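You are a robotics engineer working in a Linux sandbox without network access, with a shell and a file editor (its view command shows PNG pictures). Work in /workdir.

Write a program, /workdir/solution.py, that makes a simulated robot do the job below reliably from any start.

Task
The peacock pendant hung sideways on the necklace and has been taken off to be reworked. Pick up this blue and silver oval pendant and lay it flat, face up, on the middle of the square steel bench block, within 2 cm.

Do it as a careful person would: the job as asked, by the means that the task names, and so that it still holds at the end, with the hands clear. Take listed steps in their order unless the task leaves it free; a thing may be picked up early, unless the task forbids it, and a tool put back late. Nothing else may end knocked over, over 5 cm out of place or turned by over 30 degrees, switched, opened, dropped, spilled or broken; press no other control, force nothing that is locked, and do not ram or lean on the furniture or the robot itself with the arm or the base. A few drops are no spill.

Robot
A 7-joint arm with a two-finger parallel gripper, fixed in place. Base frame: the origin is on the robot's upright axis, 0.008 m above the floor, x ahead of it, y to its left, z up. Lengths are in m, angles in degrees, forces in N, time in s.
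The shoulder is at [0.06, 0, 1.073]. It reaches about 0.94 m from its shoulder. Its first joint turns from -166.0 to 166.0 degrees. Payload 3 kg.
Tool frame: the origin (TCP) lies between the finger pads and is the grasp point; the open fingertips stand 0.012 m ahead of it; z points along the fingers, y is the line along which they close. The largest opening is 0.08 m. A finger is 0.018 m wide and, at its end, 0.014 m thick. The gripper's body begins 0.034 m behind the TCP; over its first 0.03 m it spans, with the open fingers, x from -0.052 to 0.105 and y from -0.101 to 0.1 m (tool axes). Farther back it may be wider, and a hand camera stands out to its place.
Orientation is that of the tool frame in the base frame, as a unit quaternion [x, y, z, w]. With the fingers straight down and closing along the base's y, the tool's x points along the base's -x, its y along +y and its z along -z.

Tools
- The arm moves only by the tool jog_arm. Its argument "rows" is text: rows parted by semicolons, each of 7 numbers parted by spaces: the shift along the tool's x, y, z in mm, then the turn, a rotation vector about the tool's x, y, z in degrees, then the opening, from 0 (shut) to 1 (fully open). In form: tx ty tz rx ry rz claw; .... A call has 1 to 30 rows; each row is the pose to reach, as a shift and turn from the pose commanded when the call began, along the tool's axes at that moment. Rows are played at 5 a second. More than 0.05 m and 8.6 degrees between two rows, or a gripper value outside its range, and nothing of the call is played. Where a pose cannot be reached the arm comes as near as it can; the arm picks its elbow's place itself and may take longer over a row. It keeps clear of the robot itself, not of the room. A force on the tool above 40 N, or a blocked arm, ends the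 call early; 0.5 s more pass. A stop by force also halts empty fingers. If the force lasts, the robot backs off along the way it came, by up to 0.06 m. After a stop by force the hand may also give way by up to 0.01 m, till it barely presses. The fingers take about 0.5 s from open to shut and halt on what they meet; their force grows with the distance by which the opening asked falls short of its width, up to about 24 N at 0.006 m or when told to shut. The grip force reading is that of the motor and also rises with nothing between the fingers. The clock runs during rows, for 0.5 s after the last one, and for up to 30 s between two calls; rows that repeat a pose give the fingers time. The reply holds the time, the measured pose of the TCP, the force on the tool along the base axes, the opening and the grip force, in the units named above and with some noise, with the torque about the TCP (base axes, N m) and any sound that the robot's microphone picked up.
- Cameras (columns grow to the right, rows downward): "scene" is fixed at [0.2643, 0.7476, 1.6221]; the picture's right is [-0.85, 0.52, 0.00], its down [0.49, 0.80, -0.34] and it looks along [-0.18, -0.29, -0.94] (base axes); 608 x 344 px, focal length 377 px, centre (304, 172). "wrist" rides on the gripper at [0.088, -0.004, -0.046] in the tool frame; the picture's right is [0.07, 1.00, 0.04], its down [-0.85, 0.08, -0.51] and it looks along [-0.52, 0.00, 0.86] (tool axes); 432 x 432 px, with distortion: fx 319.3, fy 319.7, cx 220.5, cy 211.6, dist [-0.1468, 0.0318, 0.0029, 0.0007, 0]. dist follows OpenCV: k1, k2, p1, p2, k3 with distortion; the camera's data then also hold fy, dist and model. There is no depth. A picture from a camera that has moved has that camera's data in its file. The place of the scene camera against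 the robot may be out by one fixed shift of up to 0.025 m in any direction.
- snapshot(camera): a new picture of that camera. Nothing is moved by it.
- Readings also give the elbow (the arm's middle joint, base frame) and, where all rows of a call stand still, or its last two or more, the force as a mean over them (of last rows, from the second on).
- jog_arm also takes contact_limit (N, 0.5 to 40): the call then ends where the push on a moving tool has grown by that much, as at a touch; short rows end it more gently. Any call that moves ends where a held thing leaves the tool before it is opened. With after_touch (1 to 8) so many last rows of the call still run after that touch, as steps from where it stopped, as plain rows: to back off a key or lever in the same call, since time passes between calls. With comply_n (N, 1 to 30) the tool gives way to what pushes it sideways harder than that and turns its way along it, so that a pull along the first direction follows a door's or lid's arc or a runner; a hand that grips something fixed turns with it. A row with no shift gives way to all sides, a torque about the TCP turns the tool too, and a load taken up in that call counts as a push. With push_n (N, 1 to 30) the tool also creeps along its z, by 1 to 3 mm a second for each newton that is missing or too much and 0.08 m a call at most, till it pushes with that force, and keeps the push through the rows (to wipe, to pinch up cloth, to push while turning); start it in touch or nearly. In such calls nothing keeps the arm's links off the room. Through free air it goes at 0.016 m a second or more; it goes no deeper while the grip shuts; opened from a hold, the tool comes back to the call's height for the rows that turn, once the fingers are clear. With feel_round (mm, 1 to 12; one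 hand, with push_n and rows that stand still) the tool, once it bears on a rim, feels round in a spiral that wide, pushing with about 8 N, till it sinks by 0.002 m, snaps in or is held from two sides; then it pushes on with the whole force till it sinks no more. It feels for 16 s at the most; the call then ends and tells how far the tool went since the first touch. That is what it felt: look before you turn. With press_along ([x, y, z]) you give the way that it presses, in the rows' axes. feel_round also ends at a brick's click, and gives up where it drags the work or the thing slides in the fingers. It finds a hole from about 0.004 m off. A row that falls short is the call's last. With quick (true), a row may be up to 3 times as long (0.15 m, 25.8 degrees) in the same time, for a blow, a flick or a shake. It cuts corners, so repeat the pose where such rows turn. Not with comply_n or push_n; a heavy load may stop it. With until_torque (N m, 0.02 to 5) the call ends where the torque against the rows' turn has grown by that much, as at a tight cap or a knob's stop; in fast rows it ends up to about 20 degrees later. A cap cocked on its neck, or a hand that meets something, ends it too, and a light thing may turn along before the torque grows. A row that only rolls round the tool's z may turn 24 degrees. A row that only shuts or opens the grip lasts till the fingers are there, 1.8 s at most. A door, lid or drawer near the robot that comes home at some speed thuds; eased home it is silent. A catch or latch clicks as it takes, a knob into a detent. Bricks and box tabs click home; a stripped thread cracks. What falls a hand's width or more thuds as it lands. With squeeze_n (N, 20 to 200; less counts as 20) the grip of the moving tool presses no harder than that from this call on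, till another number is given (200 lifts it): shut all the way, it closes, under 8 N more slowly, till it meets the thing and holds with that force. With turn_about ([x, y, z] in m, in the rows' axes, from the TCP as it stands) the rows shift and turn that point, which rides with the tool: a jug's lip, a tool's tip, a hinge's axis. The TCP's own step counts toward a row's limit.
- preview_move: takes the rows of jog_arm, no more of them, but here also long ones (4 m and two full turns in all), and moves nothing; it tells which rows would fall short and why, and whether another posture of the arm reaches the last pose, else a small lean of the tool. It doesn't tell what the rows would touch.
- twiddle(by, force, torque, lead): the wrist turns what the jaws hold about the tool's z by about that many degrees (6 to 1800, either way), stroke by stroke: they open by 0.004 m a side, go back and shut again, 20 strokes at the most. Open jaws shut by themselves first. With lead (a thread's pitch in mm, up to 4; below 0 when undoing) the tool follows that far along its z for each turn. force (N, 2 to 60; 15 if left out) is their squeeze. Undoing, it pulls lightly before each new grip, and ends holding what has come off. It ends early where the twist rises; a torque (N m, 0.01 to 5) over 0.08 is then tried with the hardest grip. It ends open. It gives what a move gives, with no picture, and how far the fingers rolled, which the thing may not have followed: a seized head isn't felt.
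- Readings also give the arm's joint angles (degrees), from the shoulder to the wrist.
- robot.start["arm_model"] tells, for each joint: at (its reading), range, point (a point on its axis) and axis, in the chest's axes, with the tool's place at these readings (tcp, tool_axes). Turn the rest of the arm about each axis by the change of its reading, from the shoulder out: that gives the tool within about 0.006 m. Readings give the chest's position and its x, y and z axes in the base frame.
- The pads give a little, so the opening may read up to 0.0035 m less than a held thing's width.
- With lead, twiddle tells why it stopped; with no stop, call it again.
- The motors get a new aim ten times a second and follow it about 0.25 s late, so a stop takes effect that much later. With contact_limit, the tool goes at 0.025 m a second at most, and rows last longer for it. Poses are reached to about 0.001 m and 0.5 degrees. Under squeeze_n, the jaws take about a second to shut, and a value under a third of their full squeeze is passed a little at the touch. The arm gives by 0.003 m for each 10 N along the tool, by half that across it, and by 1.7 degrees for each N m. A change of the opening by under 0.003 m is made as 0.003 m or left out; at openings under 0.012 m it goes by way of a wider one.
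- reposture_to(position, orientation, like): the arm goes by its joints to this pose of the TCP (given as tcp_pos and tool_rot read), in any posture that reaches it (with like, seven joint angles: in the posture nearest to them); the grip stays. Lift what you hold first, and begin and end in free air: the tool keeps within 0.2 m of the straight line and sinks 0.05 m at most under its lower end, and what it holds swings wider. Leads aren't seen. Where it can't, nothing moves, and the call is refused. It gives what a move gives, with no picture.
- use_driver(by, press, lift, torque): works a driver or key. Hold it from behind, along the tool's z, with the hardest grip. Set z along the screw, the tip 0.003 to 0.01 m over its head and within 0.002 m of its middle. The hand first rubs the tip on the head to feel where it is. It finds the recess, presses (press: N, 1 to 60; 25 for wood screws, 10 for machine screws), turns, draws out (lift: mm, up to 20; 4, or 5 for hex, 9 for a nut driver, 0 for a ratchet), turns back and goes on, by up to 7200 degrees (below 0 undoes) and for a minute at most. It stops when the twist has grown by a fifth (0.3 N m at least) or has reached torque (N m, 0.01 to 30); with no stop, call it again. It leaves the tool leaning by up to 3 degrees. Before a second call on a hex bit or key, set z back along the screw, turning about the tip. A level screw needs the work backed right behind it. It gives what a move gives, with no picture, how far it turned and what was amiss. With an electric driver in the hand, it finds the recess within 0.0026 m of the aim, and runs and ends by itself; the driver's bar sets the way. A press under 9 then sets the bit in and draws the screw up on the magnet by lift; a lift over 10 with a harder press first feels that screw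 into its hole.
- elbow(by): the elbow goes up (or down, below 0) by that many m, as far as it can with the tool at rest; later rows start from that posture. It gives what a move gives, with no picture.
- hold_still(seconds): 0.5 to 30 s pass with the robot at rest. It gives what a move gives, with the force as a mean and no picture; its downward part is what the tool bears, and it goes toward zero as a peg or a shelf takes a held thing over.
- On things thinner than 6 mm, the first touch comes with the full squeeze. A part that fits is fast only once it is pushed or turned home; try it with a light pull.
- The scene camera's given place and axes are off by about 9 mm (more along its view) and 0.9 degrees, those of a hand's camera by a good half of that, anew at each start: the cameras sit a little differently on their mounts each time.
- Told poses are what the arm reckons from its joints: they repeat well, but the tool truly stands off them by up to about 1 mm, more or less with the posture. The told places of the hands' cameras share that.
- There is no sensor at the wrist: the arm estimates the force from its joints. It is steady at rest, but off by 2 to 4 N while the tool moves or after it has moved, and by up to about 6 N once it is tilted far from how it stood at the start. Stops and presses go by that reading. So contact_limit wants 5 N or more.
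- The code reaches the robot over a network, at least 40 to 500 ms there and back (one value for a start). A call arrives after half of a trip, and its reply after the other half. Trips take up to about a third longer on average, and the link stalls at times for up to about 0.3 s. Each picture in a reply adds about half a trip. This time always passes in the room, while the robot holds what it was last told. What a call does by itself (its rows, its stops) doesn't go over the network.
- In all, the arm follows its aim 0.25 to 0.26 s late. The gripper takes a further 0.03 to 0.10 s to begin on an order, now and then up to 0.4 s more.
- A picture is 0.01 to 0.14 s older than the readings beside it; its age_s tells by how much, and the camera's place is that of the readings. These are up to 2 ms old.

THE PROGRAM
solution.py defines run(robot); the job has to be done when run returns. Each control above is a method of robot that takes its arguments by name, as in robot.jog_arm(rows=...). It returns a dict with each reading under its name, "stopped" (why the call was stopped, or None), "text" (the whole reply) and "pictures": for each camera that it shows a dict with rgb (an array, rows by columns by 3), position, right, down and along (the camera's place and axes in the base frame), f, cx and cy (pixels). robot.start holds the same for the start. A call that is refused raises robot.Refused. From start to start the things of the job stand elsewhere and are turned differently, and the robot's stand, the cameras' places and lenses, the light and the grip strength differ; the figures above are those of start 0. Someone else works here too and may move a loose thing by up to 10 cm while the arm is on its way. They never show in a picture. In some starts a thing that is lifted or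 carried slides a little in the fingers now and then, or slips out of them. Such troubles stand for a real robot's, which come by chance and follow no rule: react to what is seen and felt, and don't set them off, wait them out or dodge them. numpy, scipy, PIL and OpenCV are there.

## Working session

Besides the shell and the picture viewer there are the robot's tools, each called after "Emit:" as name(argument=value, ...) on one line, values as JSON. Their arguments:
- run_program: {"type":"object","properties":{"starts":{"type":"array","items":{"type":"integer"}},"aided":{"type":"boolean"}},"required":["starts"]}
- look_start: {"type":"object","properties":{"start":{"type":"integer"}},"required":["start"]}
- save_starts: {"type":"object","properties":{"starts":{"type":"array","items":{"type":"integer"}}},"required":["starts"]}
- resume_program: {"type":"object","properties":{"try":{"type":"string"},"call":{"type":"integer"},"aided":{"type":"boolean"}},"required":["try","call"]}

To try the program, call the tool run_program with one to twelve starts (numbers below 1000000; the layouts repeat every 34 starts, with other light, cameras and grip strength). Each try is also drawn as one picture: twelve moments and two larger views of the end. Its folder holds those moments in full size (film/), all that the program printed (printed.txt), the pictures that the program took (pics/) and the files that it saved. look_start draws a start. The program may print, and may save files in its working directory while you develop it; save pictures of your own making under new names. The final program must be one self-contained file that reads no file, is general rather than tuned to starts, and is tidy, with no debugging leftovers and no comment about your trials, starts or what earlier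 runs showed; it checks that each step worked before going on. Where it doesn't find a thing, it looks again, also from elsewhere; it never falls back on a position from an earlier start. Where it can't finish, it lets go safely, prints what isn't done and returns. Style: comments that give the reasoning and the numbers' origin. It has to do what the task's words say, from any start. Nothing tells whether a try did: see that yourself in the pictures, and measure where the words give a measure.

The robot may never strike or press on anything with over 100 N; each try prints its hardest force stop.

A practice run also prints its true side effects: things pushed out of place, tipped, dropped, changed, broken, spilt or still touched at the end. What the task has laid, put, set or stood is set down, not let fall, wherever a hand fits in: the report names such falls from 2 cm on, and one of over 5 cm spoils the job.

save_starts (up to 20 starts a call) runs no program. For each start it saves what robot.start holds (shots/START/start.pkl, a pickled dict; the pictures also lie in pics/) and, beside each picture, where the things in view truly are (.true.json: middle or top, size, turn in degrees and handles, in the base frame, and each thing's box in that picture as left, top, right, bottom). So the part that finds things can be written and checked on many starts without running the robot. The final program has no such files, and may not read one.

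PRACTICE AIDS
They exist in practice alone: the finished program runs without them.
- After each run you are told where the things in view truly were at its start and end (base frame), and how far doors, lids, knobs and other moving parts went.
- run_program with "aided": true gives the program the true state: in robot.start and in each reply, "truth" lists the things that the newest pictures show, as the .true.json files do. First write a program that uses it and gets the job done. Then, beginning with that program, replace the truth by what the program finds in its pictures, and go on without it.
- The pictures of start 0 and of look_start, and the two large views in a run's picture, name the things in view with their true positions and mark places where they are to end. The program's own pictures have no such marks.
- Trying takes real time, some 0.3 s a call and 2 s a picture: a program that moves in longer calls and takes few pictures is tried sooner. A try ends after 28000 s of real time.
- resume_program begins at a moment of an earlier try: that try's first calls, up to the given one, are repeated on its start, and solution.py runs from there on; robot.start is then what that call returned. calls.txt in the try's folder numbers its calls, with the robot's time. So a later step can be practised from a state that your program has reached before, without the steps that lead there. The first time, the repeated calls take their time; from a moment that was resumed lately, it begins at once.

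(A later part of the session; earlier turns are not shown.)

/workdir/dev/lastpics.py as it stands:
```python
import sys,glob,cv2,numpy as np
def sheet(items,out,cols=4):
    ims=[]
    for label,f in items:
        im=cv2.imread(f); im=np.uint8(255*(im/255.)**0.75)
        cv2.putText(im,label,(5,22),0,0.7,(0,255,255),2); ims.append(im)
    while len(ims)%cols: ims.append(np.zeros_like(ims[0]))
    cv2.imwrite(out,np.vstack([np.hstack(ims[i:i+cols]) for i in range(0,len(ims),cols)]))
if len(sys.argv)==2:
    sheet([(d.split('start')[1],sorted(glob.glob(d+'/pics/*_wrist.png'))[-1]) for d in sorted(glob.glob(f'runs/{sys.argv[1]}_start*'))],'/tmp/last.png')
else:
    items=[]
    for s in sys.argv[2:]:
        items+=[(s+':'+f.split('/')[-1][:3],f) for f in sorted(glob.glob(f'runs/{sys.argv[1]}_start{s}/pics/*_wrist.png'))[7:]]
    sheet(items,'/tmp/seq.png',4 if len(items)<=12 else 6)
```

Emit:
run_program(starts=[635,636,637,638,639,640,641,642,643,644,645])

```text
start 635: the program ran to its end; ended at 65 s after 43 calls; force stops 0; side effects: none; picture: runs/072_start635/film.png
truly, at the start (base frame, m): peacock pendant middle [0.397, 0.427, 0.769], turned 71.0 degrees; bench block face top [0.406, 0.694, 0.782], turned -61.0 degrees; chain-nose pliers middle [0.658, 0.415, 0.768], turned -98.0 degrees; flat-nose pliers middle [0.605, 0.528, 0.767], turned 44.0 degrees; chain-nose pliers handle middle [0.696, 0.419, 0.768], turned to -0.0 degrees (shut 17.0, open 0.0); flat-nose pliers handle middle [0.578, 0.546, 0.768], turned to -0.0 degrees (shut 17.0, open 0.0); stone bead link middle [0.768, 0.301, 0.767], turned 139.0 degrees; stone bead link middle [0.734, 0.444, 0.767], turned 54.0 degrees; wire-wrapped silk bead middle [0.783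, 0.386, 0.768], turned -81.0 degrees; stone bead link middle [0.804, 0.334, 0.767], turned -43.0 degrees; round pendant blank middle [0.822, 0.258, 0.764], turned 137.0 degrees; wire-wrapped silk bead middle [0.835, 0.328, 0.769], turned -44.0 degrees
truly, at the end (base frame, m): peacock pendant middle [0.408, 0.701, 0.788], turned -120.0 degrees; bench block face top [0.406, 0.694, 0.782], turned -61.0 degrees; turquoise bead middle [0.433, 0.611, 0.767], turned -28.0 degrees; steel bench block middle [0.406, 0.694, 0.773], turned -55.0 degrees; copper disc middle [0.323, 0.73, 0.764], turned -22.0 degrees; copper disc middle [0.362, 0.746, 0.764], turned 4.0 degrees; copper disc middle [0.377, 0.777, 0.764], turned -79.0 degrees; flat-nose pliers handle middle [0.578, 0.546, 0.768], turned to -0.0 degrees (shut 17.0, open 0.0); flat-nose pliers middle [0.605, 0.528, 0.767], turned 44.0 degrees; chasing hammer middle [0.294, 0.804, 0.776], turned 66.0 degrees; digital caliper middle [0.466, 0.828, 0.768], turned -27.0 degrees; caliper slide middle [0.447, 0.851, 0.77], slid to 0.022 (shut 0.0, open 0.1); chain-nose pliers middle [0.658, 0.415, 0.768], turned -98.0 degrees; tiger eye bead middle [0.631, 0.724, 0.773], turned 36.0 degrees; tiger eye bead middle [0.649, 0.736, 0.773], turned 83.0 degrees; tiger eye bead middle [0.661, 0.717, 0.773], turned 130.0 degrees
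truly, parts that move: chain-nose pliers handle turns from 17 (shut) to 0 (open) degrees: -0 at the start, -0 to -0 on the way, -0 at the end; flat-nose pliers handle turns from 17 (shut) to 0 (open) degrees: -0 at the start, -0 to -0 on the way, -0 at the end; caliper slide slides from 0 (shut) to 100 (open) mm: 22 at the start, 22 to 22 on the way, 22 at the end; bead box lid turns from 0 (shut) to 105 (open) degrees: 105 at the start, 105 to 105 on the way, 105 at the end
Done: the pendant lies face up on the middle of the bench block.

start 636: the program ran to its end; ended at 56 s after 34 calls; force stops 0; side effects: none; picture: runs/072_start636/film.png
truly, at the start (base frame, m): peacock pendant middle [0.458, 0.385, 0.775], turned -142.0 degrees; bench block face top [0.417, 0.677, 0.789], turned -53.0 degrees; flat-nose pliers middle [0.598, 0.505, 0.774], turned -19.0 degrees; chain-nose pliers middle [0.707, 0.411, 0.774], turned -83.0 degrees; flat-nose pliers handle middle [0.602, 0.538, 0.774], turned to -0.0 degrees (shut 17.0, open 0.0); chain-nose pliers handle middle [0.74, 0.423, 0.774], turned to -0.0 degrees (shut 17.0, open 0.0); stone bead link middle [0.793, 0.32, 0.774], turned 124.0 degrees; wire-wrapped silk bead middle [0.798, 0.384, 0.775], turned -82.0 degrees; stone bead link middle [0.769, 0.448, 0.774], turned 123.0 degrees
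truly, at the end (base frame, m): peacock pendant middle [0.419, 0.677, 0.794], turned 150.0 degrees; bench block face top [0.417, 0.677, 0.789], turned -53.0 degrees; steel bench block middle [0.417, 0.677, 0.779], turned -47.0 degrees; turquoise bead middle [0.487, 0.628, 0.773], turned 17.0 degrees; copper disc middle [0.306, 0.701, 0.77], turned -96.0 degrees; flat-nose pliers middle [0.598, 0.505, 0.774], turned -19.0 degrees; copper disc middle [0.333, 0.774, 0.77], turned -13.0 degrees; copper disc middle [0.433, 0.771, 0.77], turned -59.0 degrees; flat-nose pliers handle middle [0.602, 0.538, 0.774], turned to -0.0 degrees (shut 17.0, open 0.0); carnelian bead middle [0.559, 0.691, 0.773], turned -10.0 degrees; digital caliper middle [0.498, 0.792, 0.774], turned -71.0 degrees; caliper slide middle [0.5, 0.823, 0.776], slid to 0.022 (shut 0.0, open 0.1); chasing hammer middle [0.359, 0.813, 0.782], turned 71.0 degrees; chain-nose pliers middle [0.707, 0.411, 0.774], turned -83.0 degrees; tiger eye bead middle [0.652, 0.75, 0.779], turned 20.0 degrees; stone bead link middle [0.69, 0.686, 0.778], turned -17.0 degrees
truly, parts that move: flat-nose pliers handle turns from 17 (shut) to 0 (open) degrees: -0 at the start, -0 to -0 on the way, -0 at the end; chain-nose pliers handle turns from 17 (shut) to 0 (open) degrees: -0 at the start, -0 to -0 on the way, -0 at the end; caliper slide slides from 0 (shut) to 100 (open) mm: 22 at the start, 22 to 22 on the way, 22 at the end; bead box lid turns from 0 (shut) to 105 (open) degrees: 105 at the start, 105 to 105 on the way, 105 at the end; large jump ring end turns from 0 (shut) to 35 (open) degrees: 0 at the start, 0 to 0 on the way, 0 at the end; large jump ring end turns from 0 (shut) to 35 (open) degrees: -0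 at the start, -0 to -0 on the way, -0 at the end; large jump ring end turns from 0 (shut) to 35 (open) degrees: -0 at the start, -0 to -0 on the way, -0 at the end
Done: the pendant lies face up on the middle of the bench block.

start 637: the program ran to its end; ended at 61 s after 35 calls; force stops 0; side effects: none; picture: runs/072_start637/film.png
truly, at the start (base frame, m): peacock pendant middle [0.461, 0.384, 0.772], turned -21.0 degrees; bench block face top [0.373, 0.617, 0.785], turned -34.0 degrees; copper disc middle [0.268, 0.675, 0.767], turned -102.0 degrees; steel bench block middle [0.373, 0.617, 0.775], turned -28.0 degrees; copper disc middle [0.293, 0.738, 0.767], turned -55.0 degrees; turquoise bead middle [0.447, 0.576, 0.77], turned 34.0 degrees
truly, at the end (base frame, m): peacock pendant middle [0.373, 0.618, 0.791], turned -29.0 degrees; bench block face top [0.373, 0.617, 0.785], turned -34.0 degrees; steel bench block middle [0.373, 0.617, 0.775], turned -28.0 degrees; turquoise bead middle [0.447, 0.576, 0.77], turned 34.0 degrees; copper disc middle [0.268, 0.675, 0.767], turned -102.0 degrees; flat-nose pliers handle middle [0.506, 0.486, 0.77], turned to -0.0 degrees (shut 17.0, open 0.0); copper disc middle [0.392, 0.707, 0.767], turned -66.0 degrees; copper disc middle [0.293, 0.738, 0.767], turned -55.0 degrees; flat-nose pliers middle [0.539, 0.477, 0.77], turned 62.0 degrees; carnelian bead middle [0.499, 0.67, 0.77], turned -68.0 degrees; howlite bead middle [0.567, 0.653, 0.774], turned -18.0 degrees; digital caliper middle [0.441, 0.781, 0.77], turned -34.0 degrees; howlite bead middle [0.587, 0.663, 0.774], turned 29.0 degrees; howlite bead middle [0.597, 0.643, 0.774], turned 76.0 degrees; ear wire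 middle [0.608, 0.605, 0.77], turned -10.0 degrees; caliper slide middle [0.425, 0.807, 0.772], slid to 0.022 (shut 0.0, open 0.1)
truly, parts that move: flat-nose pliers handle turns from 17 (shut) to 0 (open) degrees: -0 at the start, -0 to -0 on the way, -0 at the end; caliper slide slides from 0 (shut) to 100 (open) mm: 22 at the start, 22 to 22 on the way, 22 at the end; chain-nose pliers handle turns from 17 (shut) to 0 (open) degrees: -0 at the start, -0 to -0 on the way, -0 at the end; bead box lid turns from 0 (shut) to 105 (open) degrees: 105 at the start, 105 to 105 on the way, 105 at the end; bead box catch turns from 0 (shut) to 30 (open) degrees: -0 at the start, -0 to -0 on the way, -0 at the end; white task lamp switch turns from 0 (shut) to 60 (open) degrees: 60 at the start, 60 to 60 on the way, 60 at the end
Done: the pendant lies face up on the middle of the bench block.

start 638: the program ran to its end; ended at 63 s after 34 calls; force stops 0; side effects: none; picture: runs/072_start638/film.png
truly, at the start (base frame, m): peacock pendant middle [0.339, 0.35, 0.776], turned -98.0 degrees; bench block face top [0.332, 0.718, 0.789], turned -57.0 degrees; turquoise bead middle [0.39, 0.578, 0.774], turned 13.0 degrees; copper disc middle [0.241, 0.703, 0.771], turned 9.0 degrees; flat-nose pliers handle middle [0.494, 0.577, 0.774], turned to -0.0 degrees (shut 17.0, open 0.0); steel bench block middle [0.332, 0.718, 0.779], turned -51.0 degrees; flat-nose pliers middle [0.524, 0.557, 0.774], turned 45.0 degrees; copper disc middle [0.319, 0.77, 0.771], turned -39.0 degrees; copper disc middle [0.252, 0.797, 0.771], turned -4.0 degrees; chain-nose pliers middle [0.63, 0.47, 0.775], turned -23.0 degrees
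truly, at the end (base frame, m): peacock pendant middle [0.331, 0.719, 0.795], turned -22.0 degrees; bench block face top [0.332, 0.718, 0.789], turned -57.0 degrees; turquoise bead middle [0.39, 0.578, 0.774], turned 13.0 degrees; copper disc middle [0.241, 0.703, 0.771], turned 9.0 degrees; steel bench block middle [0.332, 0.718, 0.779], turned -51.0 degrees; carnelian bead middle [0.423, 0.694, 0.774], turned -7.0 degrees; copper disc middle [0.319, 0.77, 0.771], turned -39.0 degrees; flat-nose pliers handle middle [0.494, 0.577, 0.774], turned to -0.0 degrees (shut 17.0, open 0.0); copper disc middle [0.252, 0.797, 0.771], turned -4.0 degrees; flat-nose pliers middle [0.524, 0.557, 0.774], turned 45.0 degrees; caliper slide middle [0.343, 0.821, 0.776], slid to 0.022 (shut 0.0, open 0.1); digital caliper middle [0.367, 0.803, 0.774], turned -13.0 degrees; ear wire middle [0.553, 0.748, 0.774], turned -9.0 degrees; howlite bead middle [0.542, 0.786, 0.778], turned 77.0 degrees; chain-nose pliers middle [0.63, 0.47, 0.775], turned -23.0 degrees; tiger eye bead middle [0.56, 0.781, 0.78], turned 30.0 degrees
truly, parts that move: flat-nose pliers handle turns from 17 (shut) to 0 (open) degrees: -0 at the start, -0 to -0 on the way, -0 at the end; chain-nose pliers handle turns from 17 (shut) to 0 (open) degrees: -0 at the start, -0 to -0 on the way, -0 at the end; caliper slide slides from 0 (shut) to 100 (open) mm: 22 at the start, 22 to 22 on the way, 22 at the end; large jump ring end turns from 0 (shut) to 35 (open) degrees: 0 at the start, 0 to 0 on the way, 0 at the end; large jump ring end turns from 0 (shut) to 35 (open) degrees: -0 at the start, -0 to -0 on the way, -0 at the end
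Done: the pendant lies face up on the middle of the bench block.

start 639: the program ran to its end; ended at 69 s after 46 calls; force stops 0; side effects: none; picture: runs/072_start639/film.png
truly, at the start (base frame, m): peacock pendant middle [0.119, 0.574, 0.756], turned 42.0 degrees; bench block face top [0.377, 0.704, 0.769], turned -37.0 degrees; turquoise bead middle [0.419, 0.579, 0.754], turned 8.0 degrees; flat-nose pliers middle [0.506, 0.527, 0.754], turned 19.0 degrees; flat-nose pliers handle middle [0.488, 0.555, 0.755], turned to -0.0 degrees (shut 17.0, open 0.0); copper disc middle [0.302, 0.684, 0.751], turned -55.0 degrees; steel bench block middle [0.377, 0.704, 0.76], turned -31.0 degrees; carnelian bead middle [0.494, 0.642, 0.754], turned -97.0 degrees; copper disc middle [0.307, 0.784, 0.751], turned -4.0 degrees; chain-nose pliers middle [0.647, 0.391, 0.755], turned -84.0 degrees; copper disc middle [0.434, 0.77, 0.751], turned 0.0 degrees
truly, at the end (base frame, m): peacock pendant middle [0.378, 0.704, 0.775], turned -27.0 degrees; bench block face top [0.377, 0.704, 0.769], turned -37.0 degrees; turquoise bead middle [0.419, 0.579, 0.754], turned 8.0 degrees; copper disc middle [0.302, 0.684, 0.751], turned -55.0 degrees; steel bench block middle [0.377, 0.704, 0.76], turned -31.0 degrees; flat-nose pliers handle middle [0.488, 0.555, 0.755], turned to -0.0 degrees (shut 17.0, open 0.0); flat-nose pliers middle [0.506, 0.527, 0.754], turned 19.0 degrees; carnelian bead middle [0.494, 0.642, 0.754], turned -97.0 degrees; copper disc middle [0.307, 0.784, 0.751], turned -4.0 degrees; copper disc middle [0.434, 0.77, 0.751], turned 0.0 degrees; caliper slide middle [0.426, 0.863, 0.757], slid to 0.022 (shut 0.0, open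 0.1); chasing hammer middle [0.296, 0.832, 0.763], turned 74.0 degrees; digital caliper middle [0.456, 0.855, 0.755], turned 9.0 degrees; ear wire middle [0.626, 0.751, 0.755], turned -23.0 degrees; stone bead link middle [0.661, 0.731, 0.758], turned -7.0 degrees
truly, parts that move: flat-nose pliers handle turns from 17 (shut) to 0 (open) degrees: -0 at the start, -0 to -0 on the way, -0 at the end; caliper slide slides from 0 (shut) to 100 (open) mm: 22 at the start, 22 to 22 on the way, 22 at the end; chain-nose pliers handle turns from 17 (shut) to 0 (open) degrees: -0 at the start, -0 to -0 on the way, -0 at the end; bead box catch turns from 0 (shut) to 30 (open) degrees: -0 at the start, -0 to -0 on the way, -0 at the end; bead box lid turns from 0 (shut) to 105 (open) degrees: 105 at the start, 105 to 105 on the way, 105 at the end; white task lamp switch turns from 0 (shut) to 60 (open) degrees: 60 at the start, 60 to 60 on the way, 60 at the end; large jump ring end turns from 0 (shut) to 35 (open) degrees: 0 at the start, 0 to 0 on the way, 0 at the end
Done: the pendant lies face up on the middle of the bench block.

start 640: the program ran to its end; ended at 72 s after 41 calls; force stops 0; side effects: none; picture: runs/072_start640/film.png
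truly, at the start (base frame, m): peacock pendant middle [0.18, 0.641, 0.767], turned 111.0 degrees; bench block face top [0.33, 0.668, 0.78], turned -40.0 degrees; flat-nose pliers handle middle [0.473, 0.521, 0.766], turned to -0.0 degrees (shut 17.0, open 0.0); flat-nose pliers middle [0.51, 0.528, 0.766], turned 87.0 degrees; turquoise bead middle [0.386, 0.633, 0.765], turned 28.0 degrees; steel bench block middle [0.33, 0.668, 0.77], turned -34.0 degrees; chain-nose pliers middle [0.598, 0.316, 0.765], turned -9.0 degrees; carnelian bead middle [0.45, 0.635, 0.765], turned -46.0 degrees; chain-nose pliers handle middle [0.595, 0.352, 0.765], turned to -0.0 degrees (shut 17.0, open 0.0); copper disc middle [0.28, 0.722, 0.762], turned -23.0 degrees; copper disc middle [0.341, 0.729, 0.762], turned -86.0 degrees; stone bead link middle [0.657, 0.404, 0.765], turned 48.0 degrees
truly, at the end (base frame, m): peacock pendant middle [0.331, 0.668, 0.786], turned 159.0 degrees; bench block face top [0.33, 0.668, 0.78], turned -40.0 degrees; steel bench block middle [0.33, 0.668, 0.77], turned -34.0 degrees; turquoise bead middle [0.386, 0.633, 0.765], turned 28.0 degrees; copper disc middle [0.28, 0.722, 0.762], turned -23.0 degrees; carnelian bead middle [0.45, 0.635, 0.765], turned -46.0 degrees; copper disc middle [0.341, 0.729, 0.762], turned -86.0 degrees; flat-nose pliers handle middle [0.473, 0.521, 0.766], turned to -0.0 degrees (shut 17.0, open 0.0); copper disc middle [0.256, 0.782, 0.762], turned -7.0 degrees; flat-nose pliers middle [0.51, 0.528, 0.766], turned 87.0 degrees; ear wire middle [0.543, 0.696, 0.765], turned -27.0 degrees; ear wire middle [0.562, 0.685, 0.765], turned -41.0 degrees; digital caliper middle [0.413, 0.827, 0.765], turned -29.0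 degrees; caliper slide middle [0.394, 0.851, 0.767], slid to 0.022 (shut 0.0, open 0.1); howlite bead middle [0.544, 0.736, 0.769], turned 59.0 degrees; tiger eye bead middle [0.56, 0.725, 0.771], turned 12.0 degrees
truly, parts that move: flat-nose pliers handle turns from 17 (shut) to 0 (open) degrees: -0 at the start, -0 to -0 on the way, -0 at the end; chain-nose pliers handle turns from 17 (shut) to 0 (open) degrees: -0 at the start, -0 to -0 on the way, -0 at the end; caliper slide slides from 0 (shut) to 100 (open) mm: 22 at the start, 22 to 22 on the way, 22 at the end; bead box lid turns from 0 (shut) to 105 (open) degrees: 105 at the start, 105 to 105 on the way, 105 at the end; bead box catch turns from 0 (shut) to 30 (open) degrees: -0 at the start, -0 to -0 on the way, -0 at the end; white task lamp switch turns from 0 (shut) to 60 (open) degrees: 60 at the start, 60 to 60 on the way, 60 at the end
Done: the pendant lies face up on the middle of the bench block.

start 641: the program ran to its end; ended at 86 s after 58 calls; force stops 0; side effects: none; picture: runs/072_start641/film.png
truly, at the start (base frame, m): peacock pendant middle [0.559, 0.33, 0.771], turned 56.0 degrees; bench block face top [0.432, 0.632, 0.785], turned -57.0 degrees; turquoise bead middle [0.46, 0.482, 0.77], turned -21.0 degrees; copper disc middle [0.306, 0.646, 0.766], turned -51.0 degrees; flat-nose pliers middle [0.555, 0.45, 0.77], turned 16.0 degrees; steel bench block middle [0.432, 0.632, 0.775], turned -51.0 degrees; flat-nose pliers handle middle [0.538, 0.481, 0.77], turned to -0.0 degrees (shut 17.0, open 0.0); copper disc middle [0.359, 0.676, 0.766], turned -107.0 degrees; carnelian bead middle [0.534, 0.593, 0.77], turned -59.0 degrees; copper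 disc middle [0.415, 0.702, 0.766], turned -57.0 degrees
truly, at the end (base frame, m): peacock pendant middle [0.431, 0.632, 0.79], turned 150.0 degrees; bench block face top [0.432, 0.632, 0.785], turned -57.0 degrees; turquoise bead middle [0.46, 0.482, 0.77], turned -21.0 degrees; steel bench block middle [0.432, 0.632, 0.775], turned -51.0 degrees; copper disc middle [0.306, 0.646, 0.766], turned -51.0 degrees; copper disc middle [0.359, 0.676, 0.766], turned -107.0 degrees; flat-nose pliers handle middle [0.538, 0.481, 0.77], turned to -0.0 degrees (shut 17.0, open 0.0); carnelian bead middle [0.534, 0.593, 0.77], turned -59.0 degrees; flat-nose pliers middle [0.555, 0.45, 0.77], turned 16.0 degrees; copper disc middle [0.415, 0.702, 0.766], turned -57.0 degrees; caliper slide middle [0.491, 0.752, 0.772], slid to 0.022 (shut 0.0, open 0.1); digital caliper middle [0.515, 0.733, 0.77], turned -13.0 degrees; stone bead link middle [0.679, 0.591, 0.774], turned -68.0 degrees; stone bead link middle [0.694, 0.594, 0.774], turned -93.0 degrees; chain-nose pliers middle [0.677, 0.356, 0.77], turned -95.0 degrees; chasing hammer middle [0.373, 0.828, 0.778], turned 17.0 degrees
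truly, parts that move: flat-nose pliers handle turns from 17 (shut) to 0 (open) degrees: -0 at the start, -0 to -0 on the way, -0 at the end; chain-nose pliers handle turns from 17 (shut) to 0 (open) degrees: -0 at the start, -0 to -0 on the way, -0 at the end; caliper slide slides from 0 (shut) to 100 (open) mm: 22 at the start, 22 to 22 on the way, 22 at the end
Done: the pendant lies face up on the middle of the bench block.

start 642: the program ran to its end; ended at 60 s after 33 calls; force stops 0; side effects: none; picture: runs/072_start642/film.png
truly, at the start (base frame, m): peacock pendant middle [0.161, 0.494, 0.769], turned 22.0 degrees; bench block face top [0.415, 0.615, 0.782], turned -58.0 degrees; turquoise bead middle [0.435, 0.529, 0.767], turned 22.0 degrees; steel bench block middle [0.415, 0.615, 0.773], turned -52.0 degrees; copper disc middle [0.305, 0.695, 0.764], turned -102.0 degrees; copper disc middle [0.376, 0.711, 0.764], turned -13.0 degrees; copper disc middle [0.423, 0.693, 0.764], turned -50.0 degrees; carnelian bead middle [0.492, 0.637, 0.767], turned -47.0 degrees; flat-nose pliers handle middle [0.549, 0.483, 0.768], turned to -0.0 degrees (shut 17.0, open 0.0); flat-nose pliers middle [0.57, 0.454, 0.768], turned 23.0 degrees; chasing hammer middle [0.266, 0.764, 0.776], turned 22.0 degrees
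truly, at the end (base frame, m): peacock pendant middle [0.414, 0.617, 0.788], turned -31.0 degrees; bench block face top [0.415, 0.615, 0.782], turned -58.0 degrees; turquoise bead middle [0.435, 0.529, 0.767], turned 22.0 degrees; steel bench block middle [0.415, 0.615, 0.773], turned -52.0 degrees; carnelian bead middle [0.492, 0.637, 0.767], turned -47.0 degrees; copper disc middle [0.305, 0.695, 0.764], turned -102.0 degrees; copper disc middle [0.423, 0.693, 0.764], turned -50.0 degrees; flat-nose pliers handle middle [0.549, 0.483, 0.768], turned to -0.0 degrees (shut 17.0, open 0.0); copper disc middle [0.376, 0.711, 0.764], turned -13.0 degrees; flat-nose pliers middle [0.57, 0.454, 0.768], turned 23.0 degrees; ear wire middle [0.606, 0.614, 0.768], turned -42.0 degrees; chasing hammer middle [0.266, 0.764, 0.776], turned 22.0 degrees; ear wire middle [0.622, 0.598, 0.768], turned -55.0 degrees; howlite bead middle [0.597, 0.675, 0.771], turned -49.0 degrees; howlite bead middle [0.617, 0.652, 0.771], turned 45.0 degrees; digital caliper middle [0.487, 0.768, 0.768], turned -50.0 degrees
truly, parts that move: flat-nose pliers handle turns from 17 (shut) to 0 (open) degrees: -0 at the start, -0 to -0 on the way, -0 at the end; caliper slide slides from 0 (shut) to 100 (open) mm: 22 at the start, 22 to 22 on the way, 22 at the end; bead box lid turns from 0 (shut) to 105 (open) degrees: 105 at the start, 105 to 105 on the way, 105 at the end
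Done: the pendant lies face up on the middle of the bench block.

start 643: the program ran to its end; ended at 52 s after 33 calls; force stops 0; side effects: none; picture: runs/072_start643/film.png
truly, at the start (base frame, m): peacock pendant middle [0.153, 0.642, 0.756], turned -115.0 degrees; bench block face top [0.367, 0.647, 0.77], turned -49.0 degrees; flat-nose pliers middle [0.592, 0.499, 0.755], turned 52.0 degrees; flat-nose pliers handle middle [0.558, 0.515, 0.755], turned to -0.0 degrees (shut 17.0, open 0.0); chain-nose pliers middle [0.65, 0.295, 0.755], turned -84.0 degrees; chain-nose pliers handle middle [0.685, 0.307, 0.755], turned to -0.0 degrees (shut 17.0, open 0.0); steel bench block middle [0.367, 0.647, 0.76], turned -43.0 degrees; stone bead link middle [0.73, 0.372, 0.755], turned 52.0 degrees; wire-wrapped silk bead middle [0.746, 0.329, 0.756], turned -83.0 degrees; stone bead link middle [0.743, 0.297, 0.755], turned 135.0 degrees; wire-wrapped silk bead middle [0.771, 0.39, 0.756], turned -34.0 degrees; stone bead link middle [0.764, 0.275, 0.755], turned -45.0 degrees; copper disc middle [0.412, 0.734, 0.751], turned -59.0 degrees; copper disc middle [0.313, 0.717, 0.751], turned -28.0 degrees; copper disc middle [0.373, 0.736, 0.751], turned -37.0 degrees; small clear bag middle [0.8, 0.333, 0.752]
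truly, at the end (base frame, m): peacock pendant middle [0.367, 0.645, 0.775], turned -27.0 degrees; bench block face top [0.367, 0.647, 0.77], turned -49.0 degrees; steel bench block middle [0.367, 0.647, 0.76], turned -43.0 degrees; copper disc middle [0.313, 0.717, 0.751], turned -28.0 degrees; copper disc middle [0.373, 0.736, 0.751], turned -37.0 degrees; copper disc middle [0.412, 0.734, 0.751], turned -59.0 degrees; flat-nose pliers middle [0.592, 0.499, 0.755], turned 52.0 degrees; caliper slide middle [0.429, 0.799, 0.757], slid to 0.022 (shut 0.0, open 0.1); digital caliper middle [0.448, 0.775, 0.755], turned -28.0 degrees; chasing hammer middle [0.247, 0.811, 0.763], turned 30.0 degrees; tiger eye bead middle [0.65, 0.694, 0.76], turned 105.0 degrees; bead box catch middle [0.658, 0.777, 0.904], turned to -0.0 degrees (shut 0.0, open 30.0); bead box lid middle [0.66, 0.77, 0.839], turned to 105.0 degrees (shut 0.0, open 105.0); bead organiser box middle [0.674, 0.689, 0.764], turned 11.0 degrees
truly, parts that move: flat-nose pliers handle turns from 17 (shut) to 0 (open) degrees: -0 at the start, -0 to -0 on the way, -0 at the end; chain-nose pliers handle turns from 17 (shut) to 0 (open) degrees: -0 at the start, -0 to -0 on the way, -0 at the end; caliper slide slides from 0 (shut) to 100 (open) mm: 22 at the start, 22 to 22 on the way, 22 at the end; bead box catch turns from 0 (shut) to 30 (open) degrees: -0 at the start, -0 to -0 on the way, -0 at the end; bead box lid turns from 0 (shut) to 105 (open) degrees: 105 at the start, 105 to 105 on the way, 105 at the end; white task lamp switch turns from 0 (shut) to 60 (open) degrees: 60 at the start, 60 to 60 on the way, 60 at the end
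Done: the pendant lies face up on the middle of the bench block.

start 644: the program ran to its end; ended at 123 s after 68 calls; force stops 0; side effects: none; picture: runs/072_start644/film.png
truly, at the start (base frame, m): peacock pendant middle [0.397, 0.28, 0.77], turned 13.0 degrees; bench block face top [0.394, 0.634, 0.784], turned -57.0 degrees; turquoise bead middle [0.412, 0.525, 0.768], turned -16.0 degrees; copper disc middle [0.309, 0.624, 0.765], turned -40.0 degrees; carnelian bead middle [0.483, 0.558, 0.768], turned -90.0 degrees; flat-nose pliers handle middle [0.561, 0.451, 0.769], turned to -0.0 degrees (shut 17.0, open 0.0); steel bench block middle [0.394, 0.634, 0.774], turned -51.0 degrees; flat-nose pliers middle [0.595, 0.449, 0.769], turned 75.0 degrees; chain-nose pliers middle [0.63, 0.245, 0.769], turned -48.0 degrees; chain-nose pliers handle middle [0.652, 0.277, 0.769], turned to -0.0 degrees (shut 17.0, open 0.0); copper disc middle [0.386, 0.719, 0.765], turned -50.0 degrees
truly, at the end (base frame, m): peacock pendant middle [0.389, 0.631, 0.789], turned 68.0 degrees; bench block face top [0.393, 0.633, 0.784], turned -58.0 degrees; turquoise bead middle [0.412, 0.525, 0.768], turned -16.0 degrees; copper disc middle [0.309, 0.624, 0.765], turned -40.0 degrees; steel bench block middle [0.393, 0.633, 0.774], turned -52.0 degrees; copper disc middle [0.386, 0.719, 0.765], turned -50.0 degrees; copper disc middle [0.344, 0.744, 0.765], turned -13.0 degrees; flat-nose pliers handle middle [0.561, 0.451, 0.769], turned to -0.0 degrees (shut 17.0, open 0.0); flat-nose pliers middle [0.595, 0.449, 0.769], turned 75.0 degrees; caliper slide middle [0.494, 0.798, 0.771], slid to 0.022 (shut 0.0, open 0.1); digital caliper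 middle [0.518, 0.779, 0.769], turned -14.0 degrees; chasing hammer middle [0.369, 0.824, 0.777], turned 49.0 degrees; chain-nose pliers middle [0.63, 0.245, 0.769], turned -48.0 degrees; chain-nose pliers handle middle [0.652, 0.277, 0.769], turned to -0.0 degrees (shut 17.0, open 0.0)
truly, parts that move: flat-nose pliers handle turns from 17 (shut) to 0 (open) degrees: -0 at the start, -0 to -0 on the way, -0 at the end; chain-nose pliers handle turns from 17 (shut) to 0 (open) degrees: -0 at the start, -0 to -0 on the way, -0 at the end; caliper slide slides from 0 (shut) to 100 (open) mm: 22 at the start, 22 to 22 on the way, 22 at the end; white task lamp switch turns from 0 (shut) to 60 (open) degrees: 60 at the start, 60 to 60 on the way, 60 at the end; white task lamp post turns from 0 (shut) to 60 (open) degrees: 0 at the start, 0 to 0 on the way, 0 at the end
Done: the pendant lies face up on the middle of the bench block.

start 645: the program ran to its end; ended at 117 s after 64 calls; force stops 0; side effects: none; picture: runs/072_start645/film.png
truly, at the start (base frame, m): peacock pendant middle [0.261, 0.579, 0.757], turned -112.0 degrees; bench block face top [0.351, 0.683, 0.77], turned -23.0 degrees; chain-nose pliers middle [0.626, 0.369, 0.756], turned -77.0 degrees; chain-nose pliers handle middle [0.658, 0.384, 0.756], turned to -0.0 degrees (shut 17.0, open 0.0); flat-nose pliers middle [0.55, 0.542, 0.756], turned 45.0 degrees; flat-nose pliers handle middle [0.521, 0.559, 0.756], turned to -0.0 degrees (shut 17.0, open 0.0); stone bead link middle [0.739, 0.349, 0.756], turned 138.0 degrees; wire-wrapped silk bead middle [0.74, 0.381, 0.757], turned -80.0 degrees
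truly, at the end (base frame, m): peacock pendant middle [0.357, 0.684, 0.776], turned 54.0 degrees; bench block face top [0.352, 0.683, 0.77], turned -22.0 degrees; turquoise bead middle [0.382, 0.592, 0.755], turned -16.0 degrees; steel bench block middle [0.352, 0.683, 0.761], turned -16.0 degrees; copper disc middle [0.225, 0.666, 0.752], turned -58.0 degrees; carnelian bead middle [0.424, 0.669, 0.755], turned -92.0 degrees; copper disc middle [0.267, 0.742, 0.752], turned -92.0 degrees; flat-nose pliers handle middle [0.521, 0.559, 0.756], turned to -0.0 degrees (shut 17.0, open 0.0); copper disc middle [0.358, 0.787, 0.752], turned 8.0 degrees; flat-nose pliers middle [0.55, 0.542, 0.756], turned 45.0 degrees; digital caliper middle [0.414, 0.802, 0.756], turned -54.0 degrees; caliper slide middle [0.407, 0.832, 0.758], slid to 0.022 (shut 0.0, open 0.1); stone bead link middle [0.579, 0.697, 0.76], turned -63.0 degrees; stone bead link middle [0.594, 0.702, 0.76], turned -88.0 degrees; turquoise bead middle [0.621, 0.694, 0.76], turned 115.0 degrees; turquoise bead middle [0.611, 0.723, 0.76], turned 21.0 degrees
truly, parts that move: chain-nose pliers handle turns from 17 (shut) to 0 (open) degrees: -0 at the start, -0 to -0 on the way, -0 at the end; flat-nose pliers handle turns from 17 (shut) to 0 (open) degrees: -0 at the start, -0 to -0 on the way, -0 at the end; caliper slide slides from 0 (shut) to 100 (open) mm: 22 at the start, 22 to 22 on the way, 22 at the end; large jump ring end turns from 0 (shut) to 35 (open) degrees: 0 at the start, 0 to 0 on the way, 0 at the end
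Done: the pendant lies face up on the middle of the bench block.
```

```bash
cd /workdir && python dev/lastpics.py 071 && cp /tmp/last.png /tmp/last071.png && python dev/lastpics.py 071 625 626 && cp /tmp/seq.png /tmp/seq071.png
```

```text
(no output)
```

```bash
cd /workdir && python dev/lastpics.py 072 && cp /tmp/last.png /tmp/last072.png && python dev/lastpics.py 072 635 637 639 640 && cp /tmp/seq.png /tmp/seq072a.png && python dev/lastpics.py 072 641 644 645 && cp /tmp/seq.png /tmp/seq072b.png; cat runs/072_start635/calls.txt | cut -c1-150 | tail -25
```

```text
19 28.2 s jog_arm
20 28.4 s snapshot
21 29.7 s jog_arm
22 29.9 s snapshot
23 31.7 s jog_arm
24 31.8 s snapshot
25 35.5 s jog_arm
26 36.3 s jog_arm
27 38.5 s jog_arm
28 40.2 s jog_arm
29 43.3 s jog_arm
30 45.8 s jog_arm
31 45.9 s snapshot
32 47.6 s jog_arm
33 47.7 s snapshot
34 48.8 s jog_arm
35 52.2 s jog_arm
36 53.6 s jog_arm
37 55.2 s jog_arm
38 56.0 s jog_arm
39 58.8 s jog_arm
40 60.0 s jog_arm
41 61.4 s jog_arm
42 61.5 s snapshot
43 64.7 s jog_arm
```

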